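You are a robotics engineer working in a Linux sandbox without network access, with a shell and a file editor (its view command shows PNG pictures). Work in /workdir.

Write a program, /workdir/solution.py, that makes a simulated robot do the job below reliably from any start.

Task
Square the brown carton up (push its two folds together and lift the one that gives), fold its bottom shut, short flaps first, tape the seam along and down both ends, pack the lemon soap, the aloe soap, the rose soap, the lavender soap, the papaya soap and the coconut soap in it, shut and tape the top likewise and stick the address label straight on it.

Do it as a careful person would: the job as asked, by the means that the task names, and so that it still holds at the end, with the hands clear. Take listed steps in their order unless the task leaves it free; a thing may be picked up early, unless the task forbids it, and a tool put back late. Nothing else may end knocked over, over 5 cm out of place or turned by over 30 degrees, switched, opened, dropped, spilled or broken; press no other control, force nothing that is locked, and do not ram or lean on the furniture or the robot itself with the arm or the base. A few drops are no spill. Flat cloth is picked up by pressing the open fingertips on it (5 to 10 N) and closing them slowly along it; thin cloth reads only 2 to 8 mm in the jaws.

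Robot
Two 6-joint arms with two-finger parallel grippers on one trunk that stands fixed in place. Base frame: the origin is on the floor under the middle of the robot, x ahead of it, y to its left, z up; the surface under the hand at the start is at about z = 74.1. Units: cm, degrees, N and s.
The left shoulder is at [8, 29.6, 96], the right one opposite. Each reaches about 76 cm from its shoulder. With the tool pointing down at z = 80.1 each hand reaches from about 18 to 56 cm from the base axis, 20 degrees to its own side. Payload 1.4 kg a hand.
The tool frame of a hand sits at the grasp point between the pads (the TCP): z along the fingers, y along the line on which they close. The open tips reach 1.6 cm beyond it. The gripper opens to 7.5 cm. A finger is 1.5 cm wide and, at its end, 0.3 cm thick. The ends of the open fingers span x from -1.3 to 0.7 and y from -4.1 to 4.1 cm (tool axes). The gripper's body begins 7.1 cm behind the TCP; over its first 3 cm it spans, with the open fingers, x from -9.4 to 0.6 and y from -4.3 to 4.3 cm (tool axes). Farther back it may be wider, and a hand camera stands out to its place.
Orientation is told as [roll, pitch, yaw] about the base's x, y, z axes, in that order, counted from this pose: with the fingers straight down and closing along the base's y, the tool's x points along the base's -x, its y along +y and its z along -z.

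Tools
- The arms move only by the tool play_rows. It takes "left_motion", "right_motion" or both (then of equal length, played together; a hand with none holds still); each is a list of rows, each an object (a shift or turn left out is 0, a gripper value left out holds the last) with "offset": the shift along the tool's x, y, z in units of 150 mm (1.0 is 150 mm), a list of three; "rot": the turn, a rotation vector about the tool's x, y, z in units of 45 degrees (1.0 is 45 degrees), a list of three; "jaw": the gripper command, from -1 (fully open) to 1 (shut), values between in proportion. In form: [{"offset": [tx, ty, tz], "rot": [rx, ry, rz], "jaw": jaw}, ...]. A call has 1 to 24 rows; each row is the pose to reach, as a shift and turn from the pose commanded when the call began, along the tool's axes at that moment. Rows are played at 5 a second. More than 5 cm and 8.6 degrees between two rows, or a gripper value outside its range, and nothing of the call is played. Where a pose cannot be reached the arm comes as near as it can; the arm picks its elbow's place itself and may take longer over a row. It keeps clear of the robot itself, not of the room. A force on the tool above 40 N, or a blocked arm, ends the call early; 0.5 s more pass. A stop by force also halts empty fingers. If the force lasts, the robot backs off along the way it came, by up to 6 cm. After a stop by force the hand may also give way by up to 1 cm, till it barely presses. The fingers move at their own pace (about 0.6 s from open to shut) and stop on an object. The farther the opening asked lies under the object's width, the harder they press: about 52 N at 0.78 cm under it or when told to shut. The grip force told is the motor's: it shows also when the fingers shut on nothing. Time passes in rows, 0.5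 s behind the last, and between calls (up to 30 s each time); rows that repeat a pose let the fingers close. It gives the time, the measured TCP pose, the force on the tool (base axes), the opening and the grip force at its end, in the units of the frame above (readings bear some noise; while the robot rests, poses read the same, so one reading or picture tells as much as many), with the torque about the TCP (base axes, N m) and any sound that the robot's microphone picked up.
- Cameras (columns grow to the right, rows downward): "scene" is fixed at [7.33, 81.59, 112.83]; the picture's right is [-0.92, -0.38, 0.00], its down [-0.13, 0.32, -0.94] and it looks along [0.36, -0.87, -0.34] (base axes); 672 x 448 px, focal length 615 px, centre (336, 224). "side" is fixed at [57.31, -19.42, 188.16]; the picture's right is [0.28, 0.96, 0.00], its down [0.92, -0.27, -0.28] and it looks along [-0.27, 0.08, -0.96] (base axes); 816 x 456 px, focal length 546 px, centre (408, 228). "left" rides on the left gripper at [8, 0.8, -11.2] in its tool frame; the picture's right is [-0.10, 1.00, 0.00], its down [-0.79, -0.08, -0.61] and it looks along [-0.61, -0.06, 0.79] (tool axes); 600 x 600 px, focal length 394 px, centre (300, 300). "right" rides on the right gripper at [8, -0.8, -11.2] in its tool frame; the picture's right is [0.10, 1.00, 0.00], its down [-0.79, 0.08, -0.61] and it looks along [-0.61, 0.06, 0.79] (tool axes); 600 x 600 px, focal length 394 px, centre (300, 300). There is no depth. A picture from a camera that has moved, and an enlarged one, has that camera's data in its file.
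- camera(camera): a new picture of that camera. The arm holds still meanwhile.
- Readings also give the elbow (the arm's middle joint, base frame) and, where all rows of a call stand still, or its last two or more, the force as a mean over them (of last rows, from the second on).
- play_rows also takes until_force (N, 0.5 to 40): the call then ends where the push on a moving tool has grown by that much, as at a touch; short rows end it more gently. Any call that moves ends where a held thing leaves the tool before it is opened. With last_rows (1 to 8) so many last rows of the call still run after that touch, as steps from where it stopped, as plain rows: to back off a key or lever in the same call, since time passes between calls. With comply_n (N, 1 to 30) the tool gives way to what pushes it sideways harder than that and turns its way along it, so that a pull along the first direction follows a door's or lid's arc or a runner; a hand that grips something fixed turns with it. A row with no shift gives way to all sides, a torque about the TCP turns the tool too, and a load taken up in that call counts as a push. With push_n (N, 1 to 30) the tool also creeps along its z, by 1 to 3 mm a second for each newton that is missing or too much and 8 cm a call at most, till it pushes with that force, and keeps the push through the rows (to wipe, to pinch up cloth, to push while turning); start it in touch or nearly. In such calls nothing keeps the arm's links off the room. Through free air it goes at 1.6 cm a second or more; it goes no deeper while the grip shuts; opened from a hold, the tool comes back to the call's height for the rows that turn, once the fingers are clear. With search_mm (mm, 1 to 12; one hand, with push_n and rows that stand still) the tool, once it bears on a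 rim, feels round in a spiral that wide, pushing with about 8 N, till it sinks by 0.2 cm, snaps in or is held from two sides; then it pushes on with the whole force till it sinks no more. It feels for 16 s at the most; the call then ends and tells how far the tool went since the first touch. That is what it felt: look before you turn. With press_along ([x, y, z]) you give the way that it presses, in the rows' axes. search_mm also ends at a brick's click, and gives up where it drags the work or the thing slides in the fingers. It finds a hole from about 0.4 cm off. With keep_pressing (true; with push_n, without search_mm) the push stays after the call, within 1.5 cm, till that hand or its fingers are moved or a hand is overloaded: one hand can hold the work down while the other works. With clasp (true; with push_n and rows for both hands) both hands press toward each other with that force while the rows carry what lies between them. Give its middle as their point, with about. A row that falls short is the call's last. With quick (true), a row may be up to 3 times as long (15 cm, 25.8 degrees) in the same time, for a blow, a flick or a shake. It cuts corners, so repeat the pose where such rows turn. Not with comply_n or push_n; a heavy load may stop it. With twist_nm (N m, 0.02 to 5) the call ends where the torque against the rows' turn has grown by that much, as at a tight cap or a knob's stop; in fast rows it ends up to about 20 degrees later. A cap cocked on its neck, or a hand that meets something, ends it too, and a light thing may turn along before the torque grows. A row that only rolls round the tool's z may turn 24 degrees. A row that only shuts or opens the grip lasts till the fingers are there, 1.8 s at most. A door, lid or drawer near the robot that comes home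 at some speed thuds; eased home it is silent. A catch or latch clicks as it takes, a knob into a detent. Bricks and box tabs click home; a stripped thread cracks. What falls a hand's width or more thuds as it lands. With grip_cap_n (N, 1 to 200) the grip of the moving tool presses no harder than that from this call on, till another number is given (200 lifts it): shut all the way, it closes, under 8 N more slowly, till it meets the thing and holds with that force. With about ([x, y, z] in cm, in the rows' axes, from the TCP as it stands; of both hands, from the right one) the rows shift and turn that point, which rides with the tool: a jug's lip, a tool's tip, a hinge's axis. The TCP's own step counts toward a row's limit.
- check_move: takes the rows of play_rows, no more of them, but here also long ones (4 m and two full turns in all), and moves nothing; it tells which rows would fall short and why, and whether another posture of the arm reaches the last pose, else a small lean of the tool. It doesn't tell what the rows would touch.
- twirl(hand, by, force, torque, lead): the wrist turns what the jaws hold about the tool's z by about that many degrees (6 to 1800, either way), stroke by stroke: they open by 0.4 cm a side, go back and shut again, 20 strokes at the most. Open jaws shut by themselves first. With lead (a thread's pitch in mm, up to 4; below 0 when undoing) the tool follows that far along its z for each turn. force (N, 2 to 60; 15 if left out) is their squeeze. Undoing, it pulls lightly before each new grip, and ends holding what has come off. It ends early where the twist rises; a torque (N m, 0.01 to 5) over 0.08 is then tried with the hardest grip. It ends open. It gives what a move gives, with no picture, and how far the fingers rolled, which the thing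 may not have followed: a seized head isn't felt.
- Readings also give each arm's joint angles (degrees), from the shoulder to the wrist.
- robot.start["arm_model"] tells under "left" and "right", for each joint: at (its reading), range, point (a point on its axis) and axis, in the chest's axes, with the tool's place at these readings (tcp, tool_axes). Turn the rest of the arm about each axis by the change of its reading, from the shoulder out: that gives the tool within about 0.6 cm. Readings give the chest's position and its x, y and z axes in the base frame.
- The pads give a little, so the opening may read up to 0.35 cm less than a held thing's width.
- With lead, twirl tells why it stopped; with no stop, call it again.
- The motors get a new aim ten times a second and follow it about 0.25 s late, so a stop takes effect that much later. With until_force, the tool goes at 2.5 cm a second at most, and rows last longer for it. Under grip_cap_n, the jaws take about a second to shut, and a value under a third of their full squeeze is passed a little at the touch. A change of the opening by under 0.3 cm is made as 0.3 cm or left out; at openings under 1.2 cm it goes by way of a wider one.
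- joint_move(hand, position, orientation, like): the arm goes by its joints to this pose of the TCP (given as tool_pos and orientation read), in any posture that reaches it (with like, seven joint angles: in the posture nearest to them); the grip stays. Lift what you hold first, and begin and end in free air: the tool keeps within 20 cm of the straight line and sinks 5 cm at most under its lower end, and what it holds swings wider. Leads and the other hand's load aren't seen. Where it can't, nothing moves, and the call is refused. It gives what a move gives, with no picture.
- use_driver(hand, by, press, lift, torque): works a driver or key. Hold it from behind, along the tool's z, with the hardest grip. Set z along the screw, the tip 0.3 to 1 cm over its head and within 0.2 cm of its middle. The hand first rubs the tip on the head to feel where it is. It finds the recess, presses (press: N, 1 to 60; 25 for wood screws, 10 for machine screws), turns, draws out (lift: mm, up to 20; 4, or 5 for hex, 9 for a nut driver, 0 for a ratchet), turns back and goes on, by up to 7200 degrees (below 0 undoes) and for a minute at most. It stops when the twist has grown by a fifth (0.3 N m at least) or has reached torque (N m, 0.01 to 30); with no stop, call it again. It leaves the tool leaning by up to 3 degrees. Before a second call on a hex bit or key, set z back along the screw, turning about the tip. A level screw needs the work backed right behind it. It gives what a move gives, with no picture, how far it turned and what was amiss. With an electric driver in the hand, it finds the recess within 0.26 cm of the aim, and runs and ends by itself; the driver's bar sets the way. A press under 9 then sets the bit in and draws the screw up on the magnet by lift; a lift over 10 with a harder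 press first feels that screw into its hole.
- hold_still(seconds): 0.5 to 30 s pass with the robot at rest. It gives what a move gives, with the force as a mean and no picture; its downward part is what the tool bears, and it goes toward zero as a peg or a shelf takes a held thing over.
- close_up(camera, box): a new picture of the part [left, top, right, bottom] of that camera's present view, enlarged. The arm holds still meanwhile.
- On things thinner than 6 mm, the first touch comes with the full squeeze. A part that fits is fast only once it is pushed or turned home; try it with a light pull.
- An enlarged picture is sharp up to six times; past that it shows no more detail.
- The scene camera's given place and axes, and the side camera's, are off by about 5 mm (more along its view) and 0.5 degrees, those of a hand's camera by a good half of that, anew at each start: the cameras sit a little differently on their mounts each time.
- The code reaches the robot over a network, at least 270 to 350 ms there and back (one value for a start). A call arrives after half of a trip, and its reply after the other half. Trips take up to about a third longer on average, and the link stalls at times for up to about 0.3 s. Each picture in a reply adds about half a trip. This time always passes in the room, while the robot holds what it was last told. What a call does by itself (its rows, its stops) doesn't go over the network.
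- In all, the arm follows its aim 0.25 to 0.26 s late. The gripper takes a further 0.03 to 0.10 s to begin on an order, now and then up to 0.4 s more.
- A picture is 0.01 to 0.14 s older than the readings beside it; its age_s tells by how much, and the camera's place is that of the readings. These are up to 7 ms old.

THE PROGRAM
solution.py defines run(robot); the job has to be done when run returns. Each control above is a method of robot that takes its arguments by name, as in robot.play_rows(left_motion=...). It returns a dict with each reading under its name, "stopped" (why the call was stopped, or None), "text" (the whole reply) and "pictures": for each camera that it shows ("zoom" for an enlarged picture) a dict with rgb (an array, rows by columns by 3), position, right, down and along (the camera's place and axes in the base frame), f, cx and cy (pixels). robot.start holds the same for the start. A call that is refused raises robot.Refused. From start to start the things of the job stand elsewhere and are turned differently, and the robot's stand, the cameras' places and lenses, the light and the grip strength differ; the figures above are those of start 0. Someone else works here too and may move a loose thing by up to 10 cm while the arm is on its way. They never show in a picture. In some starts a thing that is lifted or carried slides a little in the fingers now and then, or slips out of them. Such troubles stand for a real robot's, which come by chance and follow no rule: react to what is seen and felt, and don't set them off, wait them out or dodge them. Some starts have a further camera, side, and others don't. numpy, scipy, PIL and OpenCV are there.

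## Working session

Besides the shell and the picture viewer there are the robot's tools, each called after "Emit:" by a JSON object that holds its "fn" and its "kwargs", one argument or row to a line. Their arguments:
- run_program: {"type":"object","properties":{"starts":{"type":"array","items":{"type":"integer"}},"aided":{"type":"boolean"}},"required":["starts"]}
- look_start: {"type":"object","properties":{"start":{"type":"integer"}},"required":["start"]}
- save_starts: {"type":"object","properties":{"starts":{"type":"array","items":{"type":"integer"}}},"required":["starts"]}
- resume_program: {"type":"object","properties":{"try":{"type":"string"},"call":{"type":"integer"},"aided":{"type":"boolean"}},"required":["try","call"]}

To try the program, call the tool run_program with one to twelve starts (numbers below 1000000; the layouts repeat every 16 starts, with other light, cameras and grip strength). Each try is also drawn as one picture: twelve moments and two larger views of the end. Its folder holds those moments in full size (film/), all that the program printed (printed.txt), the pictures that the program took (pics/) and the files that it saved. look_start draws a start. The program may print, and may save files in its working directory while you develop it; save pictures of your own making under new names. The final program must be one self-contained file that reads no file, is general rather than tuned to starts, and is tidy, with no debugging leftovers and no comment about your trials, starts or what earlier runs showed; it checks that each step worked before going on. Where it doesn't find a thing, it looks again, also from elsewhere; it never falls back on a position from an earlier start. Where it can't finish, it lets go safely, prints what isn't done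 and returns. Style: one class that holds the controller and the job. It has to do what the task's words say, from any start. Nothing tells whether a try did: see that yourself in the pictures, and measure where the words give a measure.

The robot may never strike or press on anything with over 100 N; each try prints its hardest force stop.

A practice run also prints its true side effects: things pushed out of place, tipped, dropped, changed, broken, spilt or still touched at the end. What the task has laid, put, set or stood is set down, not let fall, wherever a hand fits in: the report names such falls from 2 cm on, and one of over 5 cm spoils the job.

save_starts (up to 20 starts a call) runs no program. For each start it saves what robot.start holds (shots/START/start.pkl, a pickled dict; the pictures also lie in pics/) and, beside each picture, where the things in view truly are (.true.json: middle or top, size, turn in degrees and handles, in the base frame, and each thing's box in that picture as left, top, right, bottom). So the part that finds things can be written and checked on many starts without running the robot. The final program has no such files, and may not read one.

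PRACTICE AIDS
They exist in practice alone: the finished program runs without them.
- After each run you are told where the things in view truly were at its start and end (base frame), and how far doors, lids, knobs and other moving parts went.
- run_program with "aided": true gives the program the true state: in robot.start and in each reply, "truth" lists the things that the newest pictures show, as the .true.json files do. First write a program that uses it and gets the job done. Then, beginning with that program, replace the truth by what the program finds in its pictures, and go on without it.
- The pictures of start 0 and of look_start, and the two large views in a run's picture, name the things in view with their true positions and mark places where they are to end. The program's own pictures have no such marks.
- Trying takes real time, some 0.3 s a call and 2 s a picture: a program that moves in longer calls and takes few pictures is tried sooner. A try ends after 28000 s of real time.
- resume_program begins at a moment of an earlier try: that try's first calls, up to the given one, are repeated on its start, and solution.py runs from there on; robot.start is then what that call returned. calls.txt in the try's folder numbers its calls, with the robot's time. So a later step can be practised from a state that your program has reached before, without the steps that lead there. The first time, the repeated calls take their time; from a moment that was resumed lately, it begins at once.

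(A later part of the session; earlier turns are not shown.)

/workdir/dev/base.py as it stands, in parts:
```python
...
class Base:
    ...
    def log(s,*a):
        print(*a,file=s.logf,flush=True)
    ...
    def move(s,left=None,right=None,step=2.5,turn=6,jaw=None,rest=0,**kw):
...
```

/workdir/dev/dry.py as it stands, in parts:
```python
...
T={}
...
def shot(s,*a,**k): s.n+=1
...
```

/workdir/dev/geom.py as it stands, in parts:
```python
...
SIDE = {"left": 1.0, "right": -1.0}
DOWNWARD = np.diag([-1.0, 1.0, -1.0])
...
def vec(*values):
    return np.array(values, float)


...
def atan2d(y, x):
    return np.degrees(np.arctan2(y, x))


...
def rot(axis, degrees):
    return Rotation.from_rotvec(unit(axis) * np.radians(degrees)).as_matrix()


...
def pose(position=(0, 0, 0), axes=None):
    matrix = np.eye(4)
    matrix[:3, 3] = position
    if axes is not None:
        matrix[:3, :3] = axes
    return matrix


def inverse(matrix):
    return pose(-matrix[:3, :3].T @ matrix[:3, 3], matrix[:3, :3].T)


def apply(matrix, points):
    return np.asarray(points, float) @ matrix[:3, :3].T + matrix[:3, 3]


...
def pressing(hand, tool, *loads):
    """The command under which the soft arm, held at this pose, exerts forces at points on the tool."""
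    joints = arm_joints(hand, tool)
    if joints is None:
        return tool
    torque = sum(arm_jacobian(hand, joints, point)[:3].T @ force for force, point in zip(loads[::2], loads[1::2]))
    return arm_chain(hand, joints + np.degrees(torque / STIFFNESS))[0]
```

```bash
cd /workdir && cat dev/geom.py dev/base.py dev/dry.py last.sh solution.py
```

```text
import numpy as np
from scipy.spatial.transform import Rotation

X, Y, Z = np.eye(3)
SIDE = {"left": 1.0, "right": -1.0}
DOWNWARD = np.diag([-1.0, 1.0, -1.0])
JOINT_RANGE = np.array([[-148, 173], [-88, 118], [2, 175], [-88, 88], [2, 178], [-118, 118]], float)


def vec(*values):
    return np.array(values, float)


def unit(v):
    v = np.asarray(v, float)
    return v / np.linalg.norm(v)


def sind(a):
    return np.sin(np.radians(a))


def cosd(a):
    return np.cos(np.radians(a))


def atan2d(y, x):
    return np.degrees(np.arctan2(y, x))


def wrap(angle, period=360.0):
    return (angle + period / 2) % period - period / 2


def rot(axis, degrees):
    return Rotation.from_rotvec(unit(axis) * np.radians(degrees)).as_matrix()


def rotvec(matrix):
    return np.degrees(Rotation.from_matrix(matrix).as_rotvec())


def from_rotvec(degrees):
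    return Rotation.from_rotvec(np.radians(degrees)).as_matrix()


def pose(position=(0, 0, 0), axes=None):
    matrix = np.eye(4)
    matrix[:3, 3] = position
    if axes is not None:
        matrix[:3, :3] = axes
    return matrix


def inverse(matrix):
    return pose(-matrix[:3, :3].T @ matrix[:3, 3], matrix[:3, :3].T)


def apply(matrix, points):
    return np.asarray(points, float) @ matrix[:3, :3].T + matrix[:3, 3]


def shifted(matrix, shift):
    return pose(matrix[:3, 3] + shift, matrix[:3, :3])


def turn_about(point, axis, degrees):
    axes = rot(axis, degrees)
    return pose(np.asarray(point, float) - axes @ point, axes)


def blend(a, b, share):
    turn = from_rotvec(share * rotvec(a[:3, :3].T @ b[:3, :3]))
    return pose(a[:3, 3] + share * (b[:3, 3] - a[:3, 3]), a[:3, :3] @ turn)


def apart(a, b):
    """Distance and angle between two poses."""
    return np.linalg.norm(a[:3, 3] - b[:3, 3]), np.linalg.norm(rotvec(a[:3, :3].T @ b[:3, :3]))


def tool_axes(azimuth=0.0, lean=0.0, spin=0.0):
    """Fingers leaning out of straight down toward an azimuth, then spun about themselves."""
    return rot(Z, azimuth) @ rot(Y, -lean) @ rot(Z, spin) @ DOWNWARD


def arm_chain(hand, joints):
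    """Tool pose and the places of shoulder, elbow and the two wrist joints."""
    side = SIDE[hand]
    q1, q2, q3, q4, q5, q6 = joints
    swing = rot(Z, -side * q1)

    def along(angle):
        return swing @ vec(sind(angle), 0, cosd(angle))

    shoulder = vec(6, 30 * side, 96) + 2 * swing[:, 0]
    elbow = shoulder + 26.4 * along(q2)
    wrist = elbow + 25.22 * along(q2 + q3 - 13.76)
    knuckle = wrist + 7.4 * along(q2 + q3 + q4)
    axes = swing @ rot(Y, q2 + q3 + q4 - 180) @ rot(X, side * (q5 - 90)) @ rot(Z, side * q6) @ DOWNWARD
    return pose(knuckle + axes @ vec(4.4, 0, 16.63), axes), np.array([shoulder, elbow, wrist, knuckle])


def arm_joints(hand, tool):
    """Joint angles for a tool pose, or None where the arm is too short."""
    side = SIDE[hand]
    knuckle = apply(tool, (-4.4, 0, -16.63)) - vec(6, 30 * side, 96)
    azimuth = atan2d(knuckle[1], knuckle[0])
    local = rot(Z, -azimuth) @ tool[:3, :3] @ DOWNWARD
    pitch = atan2d(local[0, 2], local[2, 2])
    roll = -np.degrees(np.arcsin(np.clip(local[1, 2], -1, 1)))
    spin = atan2d(local[1, 0], local[1, 1])
    out = np.hypot(knuckle[0], knuckle[1]) - 2 + 7.4 * sind(pitch)
    up = knuckle[2] + 7.4 * cosd(pitch)
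    bend = (out**2 + up**2 - 26.4**2 - 25.22**2) / (2 * 26.4 * 25.22)
    if abs(bend) > 1:
        return None
    bend = np.degrees(np.arccos(bend))
    q2 = atan2d(out, up) - atan2d(25.22 * sind(bend), 26.4 + 25.22 * cosd(bend))
    q3 = bend + 13.76
    return vec(-side * azimuth, q2, q3, wrap(pitch + 180 - q2 - q3), 90 + side * roll, side * spin)


def joint_margin(hand, tool):
    """Degrees left to the nearest joint stop; below zero the pose is out of reach."""
    joints = arm_joints(hand, tool)
    if joints is None:
        return -90.0
    return min((joints - JOINT_RANGE[:, 0]).min(), (JOINT_RANGE[:, 1] - joints).min(), (joints[2] - 25) / 2)


def arm_jacobian(hand, joints, point=(0, 0, 0)):
    """Motion of a point on the tool (m) and turn of the tool (rad) for a radian of each joint."""
    here = arm_chain(hand, joints)[0]
    columns = []
    for nudge in np.eye(6) * 0.01:
        there = arm_chain(hand, joints + nudge)[0]
        shift = (apply(there, point) - apply(here, point)) / 100
        turn = np.radians(rotvec(there[:3, :3] @ here[:3, :3].T))
        columns.append(np.r_[shift, turn] / np.radians(0.01))
    return np.array(columns).T


STIFFNESS = vec(80, 80, 80, 10, 10, 10)


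def pressing(hand, tool, *loads):
    """The command under which the soft arm, held at this pose, exerts forces at points on the tool."""
    joints = arm_joints(hand, tool)
    if joints is None:
        return tool
    torque = sum(arm_jacobian(hand, joints, point)[:3].T @ force for force, point in zip(loads[::2], loads[1::2]))
    return arm_chain(hand, joints + np.degrees(torque / STIFFNESS))[0]
import sys, os, pickle, json, time
import numpy as np, cv2
from geom import *
np.set_printoptions(precision=1, suppress=True, linewidth=200)

class Base:
    def __init__(s, robot, resume=None):
        s.robot=robot; s.n=0; s.truth={}; s.logf=open('log.txt','w')
        s.at={}; s.force={}; s.width={}; s.joints={}; s.torque={}
        s.read(robot.start)
        s.cmd={h:s.at[h].copy() for h in SIDE}
        s.mem={'cams':{c:{k:(v if k!='rgb' else v.shape) for k,v in p.items()} for c,p in robot.start.get('pictures',{}).items()}}
        if resume:
            d=pickle.load(open(f'/workdir/runs/{resume[0]}/st/{resume[1]}.pkl','rb'))
            s.cmd=d['cmd']; s.mem=d['mem']; s.n=resume[1]
            t=s.truth; s.truth=d['truth']; s.truth.update(t)
        os.makedirs('st',exist_ok=True); os.makedirs('im',exist_ok=True)
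    def log(s,*a):
        print(*a,file=s.logf,flush=True)
    def read(s,r):
        for h in SIDE:
            if h+'_tool_pos' in r:
                s.at[h]=pose(r[h+'_tool_pos'],Rotation.from_euler('xyz',r[h+'_orientation'],degrees=True).as_matrix()@DOWNWARD)
                s.force[h]=np.array(r.get(h+'_mean force',r[h+'_ft_force']),float)
                s.torque[h]=np.array(r[h+'_torque'])
                s.width[h]=r[h+'_gripper_width']
                s.joints[h]=np.delete(np.array(r[h+'_joint angles']),2)
        s.fresh={}
        for t in r.get('truth') or []:
            s.truth[t['name']]=t; s.fresh[t['name']]=t
        s.last=r
    def call(s,name,**kw):
        r=getattr(s.robot,name)(**kw); s.n+=1; s.read(r)
        return r
    def save(s):
        pickle.dump(dict(cmd=s.cmd,mem=s.mem,truth=s.truth,at=s.at,fresh=s.fresh,width=s.width),open(f'st/{s.n}.pkl','wb'))
    def report(s,r,hands,tag=''):
        extra=[l for l in r['text'].split('\n') if not l.startswith(('left_','right_','chest','clock','left joints','right joints','stops so'))]
        o=f"#{s.n} t={r.get('clock')} {tag}"
        for h in hands:
            o+=f" | {h[0].upper()} {s.at[h][:3,3]} e{s.at[h][:3,3]-s.cmd[h][:3,3]} a{apart(s.at[h],s.cmd[h])[1]:.1f} F{s.force[h]} w{s.width[h]}"
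        s.log(o,*extra)
    def carton(s):
        o=[]
        for n,t in s.fresh.items():
            if n=='brown carton': o.append(f"C{t['centre']} yaw{t['yaw']} tilt{t['tilt']}")
            elif 'now' in t: o.append(''.join(w[0] if w not in('back',) else 'k' for w in n.split()[2:])+f"={t['now']:g}")
            elif n=='red tape gun': o.append(f"G{t['centre']} yaw{t['yaw']} tilt{t['tilt']}")
        return ' '.join(sorted(o))
    def play(s,paths,jaw=None,tag='',**kw):
        n=len(next(iter(paths.values())))
        for h,p in paths.items():
            m=min(joint_margin(h,t) for t in p)
            if m<1: s.log('  !! margin',h,round(m,1),[arm_joints(h,t) for t in p if joint_margin(h,t)==m][0])
            if m<-0.5: raise RuntimeError('unreachable')
        for i in range(0,n,24):
            args={}
            for h,p in paths.items():
                inv=inverse(s.cmd[h]); rows=[]
                for t in p[i:i+24]:
                    d=inv@t
                    row={'offset':(d[:3,3]/15).tolist(),'rot':(rotvec(d[:3,:3])/45).tolist()}
                    if jaw and h in jaw: row['jaw']=float(np.clip(1-2*jaw[h]/7.5,-1,1))
                    rows.append(row)
                args[h+'_motion']=rows
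            r=s.call('play_rows',**args,**kw)
            if 'out of reach' in r['text'] and not r['stopped']: r['stopped']='reach'
            for h,p in paths.items():
                s.cmd[h]=s.at[h].copy() if (r['stopped'] or 'push_n' in kw or 'comply_n' in kw) else p[i:i+24][-1].copy()
            s.report(r,paths,tag); s.save()
            if r['stopped']: break
        return r
    def move(s,left=None,right=None,step=2.5,turn=6,jaw=None,rest=0,**kw):
        ways={h:([w] if isinstance(w,np.ndarray) and w.ndim==2 else list(w)) for h,w in (('left',left),('right',right)) if w is not None}
        n=max(len(w) for w in ways.values())
        ways={h:[s.cmd[h]]+w+[w[-1]]*(n-len(w)) for h,w in ways.items()}
        paths={h:[] for h in ways}
        for i in range(n):
            k=1
            for w in ways.values():
                d,a=apart(w[i],w[i+1]); k=max(k,int(np.ceil(d/step-1e-6)),int(np.ceil(a/turn-1e-6)))
            for h,w in ways.items(): paths[h]+=[blend(w[i],w[i+1],j/k) for j in range(1,k+1)]
        for h in paths: paths[h]+=[paths[h][-1]]*rest
        return s.play(paths,jaw,**kw)
    def swing(s,left=None,right=None,jaw=None,**kw):
        ways={}
        for h,t in (('left',left),('right',right)):
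            if t is None: continue
            a,b=arm_joints(h,s.cmd[h]),arm_joints(h,t)
            ways[h]=(a,b)
        for k in range(1,200):
            paths={h:[arm_chain(h,a+(b-a)*j/k)[0] for j in range(k+1)] for h,(a,b) in ways.items()}
            if all(apart(p[j],p[j+1])[0]<4 and apart(p[j],p[j+1])[1]<8 for p in paths.values() for j in range(k)): break
        return s.play({h:p[1:] for h,p in paths.items()},jaw,**kw)
    def grip(s,rows=4,**kw):
        jaw={h:kw.pop(h) for h in list(kw) if h in SIDE}
        return s.play({h:[s.cmd[h]]*rows for h in jaw},jaw,tag='grip',**kw)
    def sync(s,h,t=None):
        t=s.cmd[h] if t is None else t
        r=s.call('joint_move',hand=h,position=t[:3,3].tolist(),orientation=Rotation.from_matrix(t[:3,:3]@DOWNWARD).as_euler('xyz',degrees=True).tolist())
        s.cmd[h]=t.copy(); s.report(r,[h],'sync'); s.save()
    def wait(s,t):
        r=s.call('hold_still',seconds=t); s.report(r,SIDE,'wait'); s.save()
    def shot(s,cam,at=None,radius=25,tag=''):
        if at is None:
            p=s.call('camera',camera=cam)['pictures'][cam]
            s.mem.setdefault('cams',{})[cam]={k:(v if k!='rgb' else v.shape) for k,v in p.items()}
        else:
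            if cam not in s.mem.get('cams',{}) or cam in SIDE:
                if cam in s.robot.start.get('pictures',{}) and cam not in SIDE:
                    s.mem.setdefault('cams',{})[cam]={k:(v if k!='rgb' else v.shape) for k,v in s.robot.start['pictures'][cam].items()}
                else: s.shot(cam)
            c=s.mem['cams'][cam]; d=np.asarray(at)-c['position']; z=d@c['along']
            u=c['cx']+c['f']*(d@c['right'])/z; v=c['cy']+c['f']*(d@c['down'])/z
            H,W=c['rgb'][:2]; h=min(c['f']*radius/z,H/2); w=h*W/H
            u=np.clip(u,w,W-w); v=np.clip(v,h,H-h)
            p=s.call('close_up',camera=cam,box=[int(u-w),int(v-h),int(u+w),int(v+h)])['pictures']['zoom']
        name=f'im/{s.n:03d}_{cam}_{tag}'
        cv2.imwrite(name+'.png',p['rgb'][:,:,::-1])
        pickle.dump(dict(cam={k:v for k,v in p.items() if k!='rgb'},truth=s.fresh,at=dict(s.at),width=dict(s.width)),open(name+'.pkl','wb'))
        s.log(f'#{s.n} shot {cam} {tag}:',s.carton()); s.save()
        return p
"""dry.py START : run exp.py against a fake robot (commands are reached exactly); prints the log"""
import sys, os, json, glob, pickle, numpy as np
sys.path.insert(0,'/workdir/dev'); sys.dont_write_bytecode=True
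import base
from geom import *
os.makedirs('/workdir/tmp/dry',exist_ok=True); os.chdir('/workdir/tmp/dry')
i=int(sys.argv[1])%16
st=pickle.load(open(f'/workdir/shots/{i}/start.pkl','rb'))
T={}
for f in glob.glob(f'/workdir/shots/{i}/pics/*.true.json'):
    for t in json.load(open(f))['things']: T[t['name']]=t
l=T['address label']; yaw=l['yaw']+90
T['red tape gun']=dict(name='red tape gun',yaw=yaw,tilt=0,centre=[0,0,0],handles=[(vec(*l['centre'])+rot(Z,yaw)@vec(-11.2,12,-4.6)).tolist()])
st['truth']=list(T.values())
class R:
    start=st
    def __getattr__(s,n): return lambda **k: dict(text='',stopped=None)
B=base.Base
def report(s,r,hands,tag=''):
    for h in SIDE: s.at[h]=s.cmd[h].copy()
    print(f'#{s.n}',tag,*[f"{h[0].upper()} {s.cmd[h][:3,3]} q{arm_joints(h,s.cmd[h]).round()}" for h in hands])
B.report=report; B.log=lambda s,*a: print(*a); B.save=lambda s:None
def shot(s,*a,**k): s.n+=1
B.shot=shot
import exp; exp.run(R())
#!/bin/bash
# last.sh COLS W [glob] : print log of the newest run, montage its shots into tmp/m.png
d=$(ls -d /workdir/runs/* | tail -1); echo $d; cut -c1-${CUT:-260} $d/log.txt | grep -E "${G:-.}"; grep -A30 Traceback $d/printed.txt | tail -8
python3 /workdir/mont.py /workdir/tmp/m.png ${1:-3} ${2:-600} $d/im/*${3}*.png
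import sys; sys.path.insert(0,'/workdir/dev'); sys.dont_write_bytecode=True
def run(robot):
    import exp, shutil, traceback
    shutil.copy('/workdir/dev/exp.py','exp_copy.py')
    exp.run(robot)
```

View /workdir/start0/pics/000_scene.png

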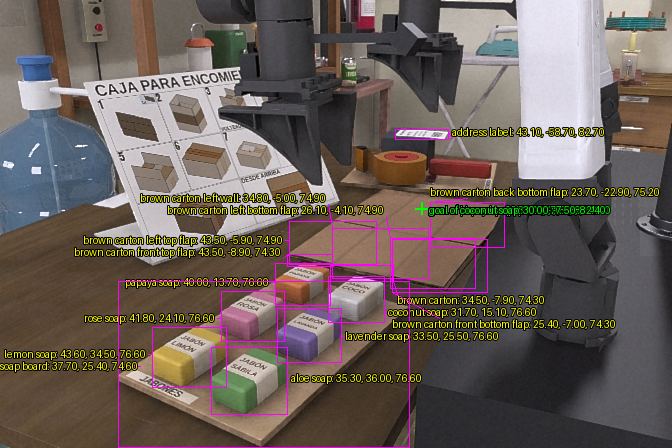

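View /workdir/start0/pics/000_side.png

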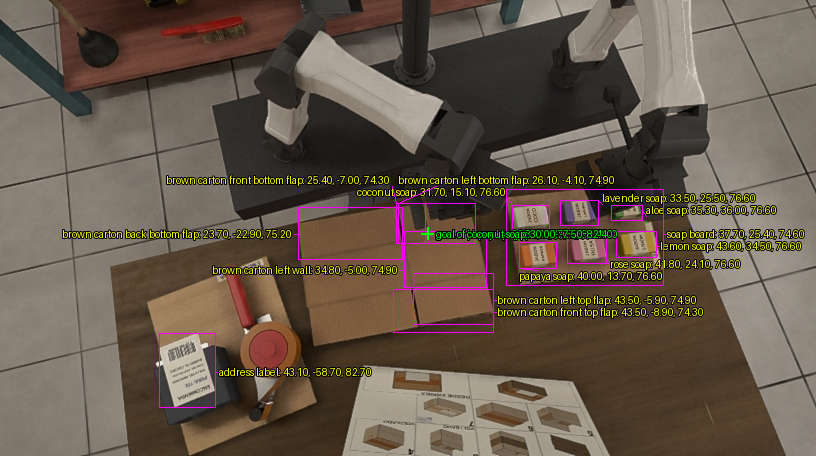

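```bash
cd /workdir && for r in 007 008 010; do echo "=== $r"; cat runs/${r}_start15/exp_copy.py; done; cut -c1-250 runs/007_start15/log.txt | head -30; cut -c1-250 runs/008_start15/log.txt | head -40
```

```text
=== 007
from base import *
def run(robot):
    s=Base(robot)
    c=s.truth['brown carton']; zt=c['foot_top_z'][0]
    F=pose((c['centre'][0],c['centre'][1],zt),rot(Z,c['yaw']+90))
    s.mem.update(F=F,zt=zt)
    def tip(p,roll):
        A=rot(X,roll)@DOWNWARD
        return F@pose(vec(*p)-A@vec(-0.3,0,1.6),A)
    mid=apply(F,(0,-5,8))
    s.move(left=[tip((0,12.5,12),-15),tip((0,12.5,-0.2),-15)],right=[tip((0,-28.5,12),0),tip((0,-28.5,-0.4),0)],jaw={'left':0,'right':0})
    for ll,rl,rz in [(-40,0,-0.3),(-50,-10,-0.3),(-42,45,0.1),(-42,45,0.4),(-30,20,-0.3)]:
        s.move(left=tip((0,12,-0.5),ll),right=tip((0,-28.5,rz),rl))
        s.move(left=tip((0,10.5,-0.5),ll),right=tip((0,-26.5,rz),rl),step=0.5)
        s.move(left=tip((0,7.5,-0.5),ll-4),right=tip((0,-23.5,rz+0.3),rl+6),step=0.5)
        s.shot('scene',mid,15)
        s.move(left=tip((0,5.5,-0.5),ll-8),right=tip((0,-19.5,rz+2.5),rl+14),step=0.5)
        s.shot('scene',mid,15)
        if max(t['now'] for n,t in s.fresh.items() if n.endswith(('left wall','right wall')))>5: break
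        s.move(left=tip((0,10.5,-0.5),ll),right=tip((0,-26.5,rz),rl),step=1)
=== 008
from base import *
def run(robot):
    s=Base(robot,('007_start15',6))
    zt=s.mem['zt']
    F=pose((44.1,6.8,zt),rot(Z,-6))
    TIP=vec(-0.3,0,1.6)
    def tip(h,p,roll,f=(0,0,0)):
        A=rot(X,roll)@DOWNWARD
        return pressing(h,F@pose(vec(*p)-A@TIP,A),F[:3,:3]@vec(*f),TIP)
    mid=apply(F,(0,-5,8))
    def arc(a,b,f0,f1):
        n=int(abs(b-a)/4)+2
        return [tip('right',(0,-11.4-16*cosd(t),16*sind(t)-min(2.5,0.5+t/10)),min(t,90)/6,(0,f,1 if t<30 else 0)) for t,f in zip(np.linspace(a,b,n),np.linspace(f0,f1,n))]
    s.move(right=arc(4,15,13,10),step=0.7)
    s.shot('scene',mid,20)
    s.move(right=arc(15,40,10,4),left=tip('left',(0,11,0.2),-35,(0,-5,-2)),step=0.7)
    s.shot('scene',mid,20)
    s.move(right=arc(40,90,4,1),left=tip('left',(0,11,0.2),-35,(0,-2,-1)),step=1.5)
    s.shot('scene',mid,20)
    s.move(right=arc(90,20,0,-2))
    s.shot('scene',mid,20)
    s.move(right=arc(20,90,3,1))
    F=F@pose((0,-8,0))
    s.move(left=[tip('left',(0,11,0.6),-35),tip('left',(0,11,0.4),-50,(0,-1,0))],right=arc(90,90,1,1),step=1)
    s.move(right=arc(90,120,1,1))
    s.shot('scene',mid,20)
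    s.move(right=arc(120,30,0,-2))
    s.shot('scene',mid,20)
    s.wait(10)
    s.shot('side',mid,25)
=== 010
from base import *
def run(robot):
    s=Base(robot,('009_start15',21))
    zt=s.mem['zt']
    F=pose((42.4,0.8,zt),rot(Z,-8))
    TIP=vec(-0.3,0,1.6)
    def tip(h,p,roll,f=(0,0,0)):
        A=rot(X,roll)@rot(Y,-20 if h=='left' else 0)@DOWNWARD
        return pressing(h,F@pose(vec(*p)-A@TIP,A),F[:3,:3]@vec(*f),TIP)
    mid=apply(F,(0,2,8))
    def arc(a,b,f):
        n=int(abs(b-a)/4)+2
        return [tip('right',(0,-11-13*cosd(t)-.6*sind(t),0.4+13*sind(t)-.6*cosd(t)),30,(0,f*sind(t)*.7,f*cosd(t)-f/3)) for t in np.linspace(a,b,n)]
    s.sync('left',tip('left',(0,27,12),-30))
    s.wait(20)
    s.move(right=arc(135,125,4),step=1)
    s.move(right=arc(125,75,0),step=1.5)
    s.shot('scene',mid,20,'after20s')
    for f in (5,5,12,20):
        c=s.truth['brown carton'];F=pose((c['centre'][0],c['centre'][1],zt),rot(Z,c['yaw']+90))
        a=s.truth['brown carton right wall']['now']
        if a<112:
            s.move(left=[tip('left',(0,18,8),-45),tip('left',(0,11.5,0.3),-50)],step=2)
            s.move(right=arc(75,120,4),step=2)
            s.move(left=[tip('left',(0,17,4),-50),tip('left',(0,27,12),-30)],step=3)
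        else: s.move(right=arc(75,a,0),step=2)
        s.move(right=arc(max(a,120),137,f),step=1)
        s.shot('scene',mid,20,f'press{f}')
        s.move(right=arc(135,125,4),step=1)
        s.move(right=arc(125,75,0),step=1.5)
        s.shot('scene',mid,20,'free')
#1 t=4.1  | L [45.2 20.4 77.2] e[0.4 0.1 0.6] a0.9 F[-0.4 -0.6  0.3] w0.0 | R [ 42.3 -20.9  77.1] e[0.4 0.1 0.7] a1.0 F[-0.1  0.5  0.4] w0.0
#2 t=6.0  | L [45.  19.9 77.2] e[ 0.2 -0.5  1.3] a0.9 F[-1.4  0.   2.6] w0.0 | R [ 42.3 -20.9  77.1] e[0.4 0.1 0.6] a0.9 F[-0.2 -0.7  0.5] w0.0
#3 t=7.6  | L [45.3 19.2 77. ] e[0.6 0.3 1.1] a1.3 F[0.2 1.4 2.6] w0.0 | R [ 42.2 -19.7  76.8] e[ 0.1 -0.7  0.3] a0.6 F[ 0.  -1.1  1.2] w0.0
#4 t=9.6  | L [45.5 18.8 77. ] e[1.  2.7 1.1] a3.9 F[0.3 9.1 9. ] w0.0 | R [ 41.8 -19.6  76.8] e[-0.5 -3.4  0. ] a6.7 F[ 0.  -8.4  0.2] w0.0
#5 shot scene : C[44.1, 7.1, 75.4] yaw-94.0 tilt0 kw=178 lbf=0 ltf=0 lw=2 rbf=-0 rtf=-0 rw=2
#6 t=12.8  | L [45.8 18.3 76.8] e[1.4 4.2 1. ] a7.5 F[-0.1 14.6 11.1] w0.0 | R [ 41.  -19.5  77.2] e[-1.6 -7.1 -1.7] a15.4 F[  0.1 -13.    0.6] w0.0
#7 shot scene : C[44.1, 6.8, 75.4] yaw-96.0 tilt0 kw=176.8 lbf=0 ltf=0 lw=3.2 rbf=-0 rtf=-0 rw=3.2
#8 t=15.8  | L [45.3 18.9 76.9] e[ 0.6 -0.   1. ] a1.6 F[0.3 0.7 2. ] w0.0 | R [ 41.9 -19.9  76.8] e[-0.2 -0.9  0.3] a1.9 F[ 0.7 -1.   1.8] w0.0
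#9 t=17.2  | L [45.3 19.4 78. ] e[ 0.5 -1.2  2.3] a2.4 F[-0.2 -2.4  5.2] w0.0 | R [ 42.1 -20.7  76.8] e[0.1 0.  0.3] a0.6 F[ 1.2 -0.1 -0.4] w0.0
#10 t=18.8  | L [45.5 19.1 77.9] e[ 0.7 -0.   2.2] a2.1 F[2.  2.2 7.6] w0.0 | R [ 42.  -19.   76.8] e[-0.1 -0.2  0.4] a0.4 F[-1.4 -0.4  0.3] w0.0
#11 t=20.9  | L [45.7 17.9 78.1] e[1.2 1.7 2.4] a3.1 F[ 0.7  6.6 11.6] w0.0 | R [ 42.  -16.7  76.9] e[-0.3 -0.7  0.1] a1.5 F[-0.1 -1.7  0. ] w0.0
#12 shot scene : C[44.3, 10.1, 75.4] yaw-95.0 tilt0 ftf=0 kw=178 lbf=0 ltf=0 lw=2 rtf=0 rw=2
#13 t=24.1  | L [45.8 16.  78.7] e[1.5 1.7 3.2] a3.5 F[ 0.9  8.9 16.4] w0.0 | R [ 41.  -16.2  77.7] e[-1.5 -4.  -1.3] a9.3 F[-0.7 -6.6 -1.1] w0.0
#14 shot scene : C[44.0, 10.3, 75.6] yaw-96.0 tilt1 ftf=0 kw=178 lbf=0 ltf=0 lw=2 rtf=0 rw=2
#15 t=27.0  | L [45.2 17.7 78.2] e[ 0.5 -1.5  2.4] a3.7 F[-0.7 -3.8  6. ] w0.0 | R [ 42.3 -18.3  77.1] e[0.3 0.4 0.6] a0.9 F[-0.5  0.4  0.3] w0.0
#16 t=29.8  | L [44.9 18.9 77.3] e[ 0.1 -1.6  1.5] a4.9 F[ 2.3 -1.2  3.7] w0.0 | R [ 41.6 -21.5  77.1] e[-0.2  0.7  0.7] a0.8 F[-0.4  3.3  0.2] w0.0
#17 t=31.5  | L [44.8 18.5 77.3] e[ 0.1 -0.4  1.5] a4.2 F[1.6 1.8 5.4] w0.0 | R [ 42.2 -20.2  76.9] e[ 0.2 -0.1  0.4] a0.8 F[-0.2  0.1  0.3] w0.0
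#18 t=33.6  | L [44.9 17.1 77.4] e[0.4 1.  1.6] a2.2 F[1.3 4.7 7.3] w0.0 | R [ 42.5 -18.6  76.5] e[ 0.3 -1.4 -0.1] a3.0 F[-1.8 -5.3  0.4] w0.0
#19 shot scene : C[44.2, 9.2, 75.4] yaw-96.0 tilt0 fbf=0 kw=178 lbf=0 ltf=0 lw=2 rtf=-0 rw=2
#20 t=37.0  | L [45.2 14.3 77.6] e[0.8 0.2 1.9] a2.0 F[-0.8  0.3  3.7] w0.0 | R [ 42.8 -15.8  76.7] e[ 0.3 -2.4 -1.9] a7.0 F[-1.  -7.5 -0.4] w0.0
#21 shot scene : C[45.2, 11.9, 75.4] yaw-97.0 tilt0 fbf=0 ftf=0 lbf=0 ltf=0 lw=2 rtf=-0 rw=2
#22 t=39.9  | L [44.6 17.1 77.5] e[-0.1 -1.8  1.6] a5.3 F[-1.4 -2.2  4.5] w0.0 | R [ 41.6 -19.9  76.2] e[-0.3  0.3 -0.2] a1.0 F[-1.2  0.5  0.3] w0.0
#23 t=40.9  | L [44.6 19.  77.5] e[-0.2 -1.4  1.6] a3.8 F[-1.6 -2.2  3.5] w0.0 | R [ 41.5 -21.5  76.7] e[-0.3  0.6 -0. ] a1.2 F[-1.6  0.8  0.6] w0.0
#24 t=42.5  | L [44.6 18.7 77.4] e[-0.1 -0.3  1.5] a3.6 F[0.2 1.6 4.5] w0.0 | R [ 42.  -20.3  76.6] e[-0.  -0.1 -0.2] a0.9 F[ 1.5 -0.2 -0.5] w0.0
#25 t=44.6  | L [44.9 16.4 77.5] e[0.4 0.4 1.6] a2.3 F[0.1 4.1 6.5] w0.0 | R [ 42.4 -17.9  77. ] e[ 0.2 -0.7  0.1] a1.5 F[ 0.2 -1.2  0.8] w0.0
#26 shot scene : C[45.3, 9.8, 75.4] yaw-98.0 tilt0 fbf=0 kw=178 lbf=0 ltf=0 lw=2 rtf=-0.1 rw=2
#27 t=47.6  | L [45.  14.1 77.5] e[ 0.6 -0.1  1.8] a2.1 F[-0.7  0.6  2.1] w0.0 | R [ 42.6 -13.7  78.5] e[ 0.1 -0.3 -0.4] a0.9 F[ 1.1  0.3 -0.2] w0.0
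#28 shot scene : C[45.5, 9.5, 75.4] yaw-98.0 tilt0 fbf=0 kw=178 lbf=0 ltf=0 lw=2 rtf=-0.1 rw=2
#29 t=50.6  | L [44.5 17.3 77.4] e[-0.2 -1.7  1.5] a5.4 F[-1.1 -1.2  4.3] w0.0 | R [ 41.7 -19.9  76.5] e[-0.3  0.3 -0.2] a1.1 F[-0.6 -0.3  0.1] w0.0
#30 t=52.4  | L [44.9 18.6 77.5] e[ 0.1 -1.6  1.5] a5.2 F[ 0.8 -1.8  4.1] w0.0 | R [ 41.9 -21.1  76.4] e[0.  0.5 0. ] a2.2 F[-1.3  1.3  0.5] w0.0
#7 t=15.1  | R [ 40.9 -19.9  78.6] e[-1.5 -5.  -1.6] a12.4 F[-1.1 -8.7 -1.4] w0.0
#8 shot scene : C[44.2, 6.6, 75.8] yaw-97.0 tilt2 kw=176.9 lbf=0 ltf=0 lw=3.1 rbf=-0 rtf=-0 rw=3.1
#9 t=19.9  | L [45.7 19.  76.9] e[1.2 2.1 0.1] a3.9 F[0.6 6.5 3. ] w0.0 | R [ 40.9 -18.5  83.8] e[-0.9 -3.6 -1.1] a7.7 F[-2.1 -6.8  1.3] w0.0
#10 shot scene : C[44.0, 7.6, 77.3] yaw-96.0 tilt10 kw=176.9 lbf=0 ltf=0 lw=3.1 rbf=-0 rtf=-0 rw=3.1
#11 t=24.1  | L [45.7 19.7 76.8] e[0.9 1.7 0.1] a3.3 F[-0.3  5.6  0.9] w0.0 | R [42.  -5.8 90.7] e[-0.7 -1.4  0.2] a2.7 F[-1.9 -3.   0.2] w0.0
#12 shot scene : C[44.0, 8.0, 75.5] yaw-97.0 tilt0 kw=99 lbf=0 ltf=0 lw=81 rbf=-0 rtf=-0 rw=81
#13 t=29.2  | R [ 41.  -20.2  80.5] e[0.3 0.3 0.6] a0.9 F[ 0.6 -0.5  0.2] w0.0
#14 shot scene : C[43.8, 6.9, 75.4] yaw-97.0 tilt0 kw=154 lbf=0 ltf=0 lw=26 rbf=-0 rtf=-0 rw=26
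#15 t=34.6  | R [42.4 -5.5 90.6] e[-0.3 -1.1  0.2] a1.7 F[-1.7 -3.1  0.3] w0.0
#16 t=37.9  | L [44.8 11.6 76.8] e[ 0.6  0.9 -0. ] a3.5 F[-0.3  2.2 -0.4] w0.0 | R [ 41.7 -12.8  90. ] e[-0.2 -0.4 -0.4] a2.0 F[ 1.5 -0.8  0.1] w0.0
#17 t=40.5  | R [42.4 -6.4 88.7] e[-0.3 -2.   0.5] a3.1 F[-2.4 -5.7  0.8] w0.0
#18 shot scene : C[42.8, -0.4, 75.5] yaw-98.0 tilt1 kw=64.9 lbf=0 ltf=0 lw=115.1 rbf=-0 rtf=-0 rw=115.1
#19 t=46.7  | R [ 40.3 -27.1  82.8] e[0.2 0.2 0.6] a0.7 F[ 0.5  0.3 -0.3] w0.0
#20 shot scene : C[42.7, -0.8, 75.4] yaw-97.0 tilt0 G[47.0, -37.3, 79.2] yaw7.0 tilt0 lbf=0 ltf=0 lw=53.3 rbf=-0 rtf=-0 rw=53.3
#21 t=58.0 wait | L [44.5 11.2 76.9] e[0.4 0.5 0.1] a1.6 F[-0.1  0.2  0.2] w0.0 | R [ 40.4 -27.1  82.8] e[0.2 0.2 0.6] a0.8 F[0.  0.2 0.4] w0.0
#22 shot side : C[42.7, -0.8, 75.4] yaw-97.0 tilt0 G[47.0, -37.3, 79.2] yaw7.0 tilt0 lbf=0 ltf=0 lw=53.3 rbf=-0 rtf=-0 rw=53.3
#23 shot side : C[42.7, -0.8, 75.4] yaw-97.0 tilt0 G[47.0, -37.3, 79.2] yaw7.0 tilt0 lbf=0 ltf=0 lw=53.3 rbf=-0 rtf=-0 rw=53.3
```

```bash
cd /workdir && cat > dev/exp.py <<'EOF'
from base import *
TIP=vec(-0.3,0,1.6)
def run(robot):
    s=Base(robot)
    c=s.truth['brown carton']; zt=c['foot_top_z'][0]
    F=pose((c['centre'][0],c['centre'][1],zt),rot(Z,c['yaw']+90))
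    s.mem.update(F=F,zt=zt)
    def tip(h,p,roll,f=(0,0,0)):
        A=rot(X,roll)@rot(Y,-10)@DOWNWARD
        return pressing(h,F@pose(vec(*p)-A@TIP,A),F[:3,:3]@vec(*f),TIP)
    mid=apply(F,(0,-8,4))
    def look(tag):
        s.shot('scene',mid,16,tag)
        l,r=[apply(inverse(F)@s.at[h],TIP) for h in SIDE]
        rolls=[round(atan2d(*((F[:3,:3].T@s.at[h][:3,2])[1:]*[1,-1])),1) for h in SIDE]
        s.log('   tips',l,r,'gap',round(l[1]-r[1],1),'rolls',rolls)
        return l[1]-r[1]<35
    s.move(left=[tip('left',(0,12.8,12),-20),tip('left',(0,12.8,0),-28,(0,0,-4))],right=[tip('right',(0,-28.6,12),0),tip('right',(0,-28.6,0),4,(0,0,-3))],jaw={'left':0,'right':0})
    look('down')
    for tag,f,ll,rl,lift in [('f4',4,-28,4,0),('f14',14,-28,4,0),('f22',22,-28,4,0),('lift',22,-28,4,2.5),('roll',22,-20,12,2.5),('lift2',22,-28,0,6),('f30',30,-28,0,6),('roll',30,-38,12,6)]:
        s.move(left=tip('left',(0,11.3,0),ll,(0,-f,-4)),right=tip('right',(0,-27.5,lift),rl,(0,f,-2 if lift==0 else 0)),step=0.6,turn=2)
        if look(tag): break
EOF
for i in 9 6 0; do python3 dev/dry.py $i | grep -E "margin|Error"; done; echo ok
```

```text
ok
```

Emit:
{"fn": "run_program", "kwargs": {
  "starts": [9,6,0],
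  "aided": true
}}

```text
start 9: the program ran to its end; ended at 28 s after 18 calls; force stops 0; side effects: soap carton is still touched; soap carton right is still touched; soap carton left is still touched; picture: runs/026_start9/film.png
truly, at the start (base frame, cm): brown carton middle [39.3, -3.3, 74.2], turned -87.0 degrees; lemon soap middle [47.9, 20.5, 76.7], turned 42.0 degrees; brown carton inside top [34.9, -3.5, 82.4], turned -87.0 degrees; aloe soap middle [54.1, 26.2, 76.7], turned 42.0 degrees; rose soap middle [40.7, 28.4, 76.7], turned 42.0 degrees; lavender soap middle [46.9, 34.0, 76.7], turned 42.0 degrees; papaya soap middle [33.5, 36.3, 76.7], turned 42.0 degrees; coconut soap middle [39.7, 41.9, 76.7], turned 42.0 degrees; address label middle [46.0, -53.9, 82.6], turned -87.0 degrees; brown carton left bottom flap middle [30.4, -0.7, 74.9], turned to 0.0 degrees (shut 90.0, open 0.0); brown carton front bottom flap middle [30.2, -3.7, 74.2], turned to 0.0 degrees (shut 90.0, open 0.0); soap board middle [44.2, 30.8, 74.6], turned 42.0 degrees; brown carton left wall middle [39.2, -0.2, 74.9], turned to 2.0 degrees (shut 90.0, open 0.0); brown carton back bottom flap middle [31.1, -19.7, 75.2], turned to 0.0 degrees (shut 90.0, open 0.0); brown carton left top flap middle [47.9, 0.2, 74.9], turned to 0.0 degrees (shut 90.0, open 0.0); brown carton back wall middle [40.2, -19.2, 75.2], turned to 178.0 degrees (shut 90.0, open 0.0)
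truly, at the end (base frame, cm): brown carton middle [39.2, -3.4, 74.2], turned -87.0 degrees; lemon soap middle [47.9, 20.5, 76.7], turned 42.0 degrees; brown carton inside top [34.8, -3.6, 82.4], turned -87.0 degrees; aloe soap middle [54.1, 26.2, 76.7], turned 42.0 degrees; rose soap middle [40.7, 28.4, 76.7], turned 42.0 degrees; lavender soap middle [46.9, 34.0, 76.7], turned 42.0 degrees; papaya soap middle [33.5, 36.3, 76.7], turned 42.0 degrees; coconut soap middle [39.7, 41.9, 76.7], turned 42.0 degrees; address label middle [46.0, -53.9, 82.6], turned -87.0 degrees; brown carton left wall middle [39.0, 1.2, 79.2], turned to 35.5 degrees (shut 90.0, open 0.0); brown carton right wall middle [40.1, -21.0, 78.9], turned to 35.5 degrees (shut 90.0, open 0.0); brown carton left bottom flap middle [30.3, 0.8, 79.2], turned to 0.0 degrees (shut 90.0, open 0.0); brown carton back wall middle [39.9, -16.4, 83.9], turned to 144.5 degrees (shut 90.0, open 0.0); brown carton right bottom flap middle [31.3, -21.4, 78.9], turned to -0.0 degrees (shut 90.0, open 0.0); brown carton left top flap middle [47.7, 1.6, 79.2], turned to 0.0 degrees (shut 90.0, open 0.0); brown carton right top flap middle [48.8, -20.6, 78.9], turned to 0.0 degrees (shut 90.0, open 0.0)
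truly, parts that move: brown carton left bottom flap turns from 90 (shut) to 0 (open) degrees: 0 at the start, 0 to 0 on the way, 0 at the end; brown carton front bottom flap turns from 90 (shut) to 0 (open) degrees: 0 at the start, 0 to 0 on the way, 0 at the end; brown carton left wall turns from 90 (shut) to 0 (open) degrees: 2 at the start, 2 to 35.5 on the way, 35.5 at the end; brown carton back bottom flap turns from 90 (shut) to 0 (open) degrees: 0 at the start, 0 to 0 on the way, 0 at the end; brown carton left top flap turns from 90 (shut) to 0 (open) degrees: 0 at the start, 0 to 0 on the way, 0 at the end; brown carton back wall turns from 90 (shut) to 0 (open) degrees: 178 at the start, 144.5 to 178 on the way, 144.5 at the end; brown carton right wall turns from 90 (shut) to 0 (open) degrees: 2 at the start, 2 to 35.5 on the way, 35.5 at the end; brown carton right bottom flap turns from 90 (shut) to 0 (open) degrees: -0 at the start, -0 to -0 on the way, -0 at the end

start 6: the program ran to its end; ended at 25 s after 15 calls; force stops 1, the hardest at 40 N; side effects: soap carton is still touched; soap carton right is still touched; soap carton left is still touched; picture: runs/026_start6/film.png
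truly, at the start (base frame, cm): brown carton middle [42.0, -5.1, 75.4], turned -78.0 degrees; lemon soap middle [45.6, 21.0, 77.9], turned 19.0 degrees; brown carton inside top [37.7, -6.1, 83.6], turned -78.0 degrees; aloe soap middle [54.0, 23.9, 77.9], turned 19.0 degrees; rose soap middle [42.4, 30.3, 77.9], turned 19.0 degrees; lavender soap middle [50.8, 33.2, 77.9], turned 19.0 degrees; papaya soap middle [39.2, 39.6, 77.9], turned 19.0 degrees; coconut soap middle [47.6, 42.5, 77.9], turned 19.0 degrees; address label middle [51.4, -56.1, 83.9], turned -80.0 degrees; brown carton left bottom flap middle [32.9, -4.0, 76.1], turned to 0.0 degrees (shut 90.0, open 0.0); brown carton front bottom flap middle [33.1, -7.1, 75.4], turned to 0.0 degrees (shut 90.0, open 0.0); brown carton left wall middle [41.4, -2.2, 76.1], turned to 2.0 degrees (shut 90.0, open 0.0); brown carton back bottom flap middle [36.5, -22.7, 76.4], turned to 0.0 degrees (shut 90.0, open 0.0); brown carton left top flap middle [50.0, -0.4, 76.1], turned to 0.0 degrees (shut 90.0, open 0.0); brown carton front top flap middle [51.0, -3.2, 75.4], turned to 0.0 degrees (shut 90.0, open 0.0); brown carton back wall middle [45.4, -20.8, 76.4], turned to 178.0 degrees (shut 90.0, open 0.0)
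truly, at the end (base frame, cm): brown carton middle [41.7, -4.3, 75.4], turned -77.0 degrees; lemon soap middle [45.6, 21.0, 77.9], turned 19.0 degrees; brown carton inside top [37.4, -5.4, 83.6], turned -77.0 degrees; aloe soap middle [54.0, 23.9, 77.9], turned 19.0 degrees; rose soap middle [42.4, 30.3, 77.9], turned 19.0 degrees; lavender soap middle [50.8, 33.2, 77.9], turned 19.0 degrees; papaya soap middle [39.2, 39.6, 77.9], turned 19.0 degrees; coconut soap middle [47.6, 42.5, 77.9], turned 19.0 degrees; address label middle [51.4, -56.1, 83.9], turned -80.0 degrees; brown carton left wall middle [40.8, -0.5, 79.5], turned to 27.6 degrees (shut 90.0, open 0.0); brown carton right wall middle [45.9, -22.1, 79.1], turned to 27.6 degrees (shut 90.0, open 0.0); brown carton back wall middle [45.0, -18.2, 83.2], turned to 152.4 degrees (shut 90.0, open 0.0); brown carton right bottom flap middle [37.4, -24.0, 79.1], turned to -0.0 degrees (shut 90.0, open 0.0); brown carton left top flap middle [49.3, 1.5, 79.5], turned to 0.0 degrees (shut 90.0, open 0.0); brown carton left bottom flap middle [32.3, -2.4, 79.5], turned to 0.0 degrees (shut 90.0, open 0.0); brown carton right top flap middle [54.4, -20.0, 79.1], turned to -0.0 degrees (shut 90.0, open 0.0)
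truly, parts that move: brown carton left bottom flap turns from 90 (shut) to 0 (open) degrees: 0 at the start, 0 to 0 on the way, 0 at the end; brown carton front bottom flap turns from 90 (shut) to 0 (open) degrees: 0 at the start, 0 to 0 on the way, 0 at the end; brown carton left wall turns from 90 (shut) to 0 (open) degrees: 2 at the start, 2 to 27.6 on the way, 27.6 at the end; brown carton back bottom flap turns from 90 (shut) to 0 (open) degrees: 0 at the start, 0 to 0 on the way, 0 at the end; brown carton left top flap turns from 90 (shut) to 0 (open) degrees: 0 at the start, 0 to 0 on the way, 0 at the end; brown carton front top flap turns from 90 (shut) to 0 (open) degrees: 0 at the start, 0 to 0 on the way, 0 at the end; brown carton back wall turns from 90 (shut) to 0 (open) degrees: 178 at the start, 152.4 to 178 on the way, 152.4 at the end; brown carton right wall turns from 90 (shut) to 0 (open) degrees: 2 at the start, 2 to 27.6 on the way, 27.6 at the end

start 0: the program ran to its end; ended at 27 s after 18 calls; force stops 0; side effects: soap carton is still touched; soap carton right is still touched; picture: runs/026_start0/film.png
truly, at the start (base frame, cm): brown carton middle [34.5, -7.9, 74.3], turned -96.0 degrees; lemon soap middle [43.6, 34.5, 76.6], turned 170.0 degrees; brown carton inside top [30.0, -7.5, 82.4], turned -96.0 degrees; aloe soap middle [35.3, 36.0, 76.6], turned 170.0 degrees; rose soap middle [41.8, 24.1, 76.6], turned 170.0 degrees; lavender soap middle [33.5, 25.5, 76.6], turned 170.0 degrees; papaya soap middle [40.0, 13.7, 76.6], turned 170.0 degrees; coconut soap middle [31.7, 15.1, 76.6], turned 170.0 degrees; address label middle [43.1, -58.7, 82.7], turned -84.0 degrees; soap board middle [37.7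, 25.4, 74.6], turned 170.0 degrees; brown carton left bottom flap middle [26.1, -4.1, 74.9], turned to 0.0 degrees (shut 90.0, open 0.0); brown carton front bottom flap middle [25.4, -7.0, 74.3], turned to 0.0 degrees (shut 90.0, open 0.0); brown carton left wall middle [34.8, -5.0, 74.9], turned to 2.0 degrees (shut 90.0, open 0.0); brown carton left top flap middle [43.5, -5.9, 74.9], turned to 0.0 degrees (shut 90.0, open 0.0); brown carton back bottom flap middle [23.7, -22.9, 75.2], turned to 0.0 degrees (shut 90.0, open 0.0); brown carton front top flap middle [43.5, -8.9, 74.3], turned to 0.0 degrees (shut 90.0, open 0.0)
truly, at the end (base frame, cm): brown carton middle [34.8, -7.0, 76.2], turned -95.0 degrees; lemon soap middle [43.6, 34.5, 76.6], turned 170.0 degrees; brown carton inside top [30.6, -5.2, 84.3], turned -95.0 degrees; aloe soap middle [35.3, 36.0, 76.6], turned 170.0 degrees; rose soap middle [41.8, 24.1, 76.6], turned 170.0 degrees; lavender soap middle [33.5, 25.5, 76.6], turned 170.0 degrees; papaya soap middle [40.0, 13.7, 76.6], turned 170.0 degrees; coconut soap middle [31.7, 15.1, 76.6], turned 170.0 degrees; address label middle [43.1, -58.7, 82.7], turned -84.0 degrees; brown carton right wall middle [33.2, -25.6, 79.9], turned to 2.0 degrees (shut 90.0, open 0.0); brown carton left wall middle [35.1, -4.0, 76.4], turned to 2.0 degrees (shut 90.0, open 0.0); brown carton left bottom flap middle [26.4, -3.2, 76.5], turned to 0.0 degrees (shut 90.0, open 0.0); brown carton right bottom flap middle [24.5, -24.8, 80.0], turned to -0.0 degrees (shut 90.0, open 0.0); brown carton back wall middle [33.5, -22.5, 80.0], turned to 178.0 degrees (shut 90.0, open 0.0); brown carton left top flap middle [43.8, -4.8, 76.3], turned to 0.0 degrees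 (shut 90.0, open 0.0); brown carton back bottom flap middle [24.4, -21.7, 80.1], turned to 0.0 degrees (shut 90.0, open 0.0)
truly, parts that move: brown carton left bottom flap turns from 90 (shut) to 0 (open) degrees: 0 at the start, 0 to 0 on the way, 0 at the end; brown carton front bottom flap turns from 90 (shut) to 0 (open) degrees: 0 at the start, 0 to 0 on the way, 0 at the end; brown carton left wall turns from 90 (shut) to 0 (open) degrees: 2 at the start, 2 to 2 on the way, 2 at the end; brown carton left top flap turns from 90 (shut) to 0 (open) degrees: 0 at the start, 0 to 0 on the way, 0 at the end; brown carton back bottom flap turns from 90 (shut) to 0 (open) degrees: 0 at the start, 0 to 0 on the way, 0 at the end; brown carton front top flap turns from 90 (shut) to 0 (open) degrees: 0 at the start, 0 to 0 on the way, 0 at the end; brown carton back wall turns from 90 (shut) to 0 (open) degrees: 178 at the start, 178 to 178 on the way, 178 at the end; brown carton back top flap turns from 90 (shut) to 0 (open) degrees: 0 at the start, 0 to 0 on the way, 0 at the end
```

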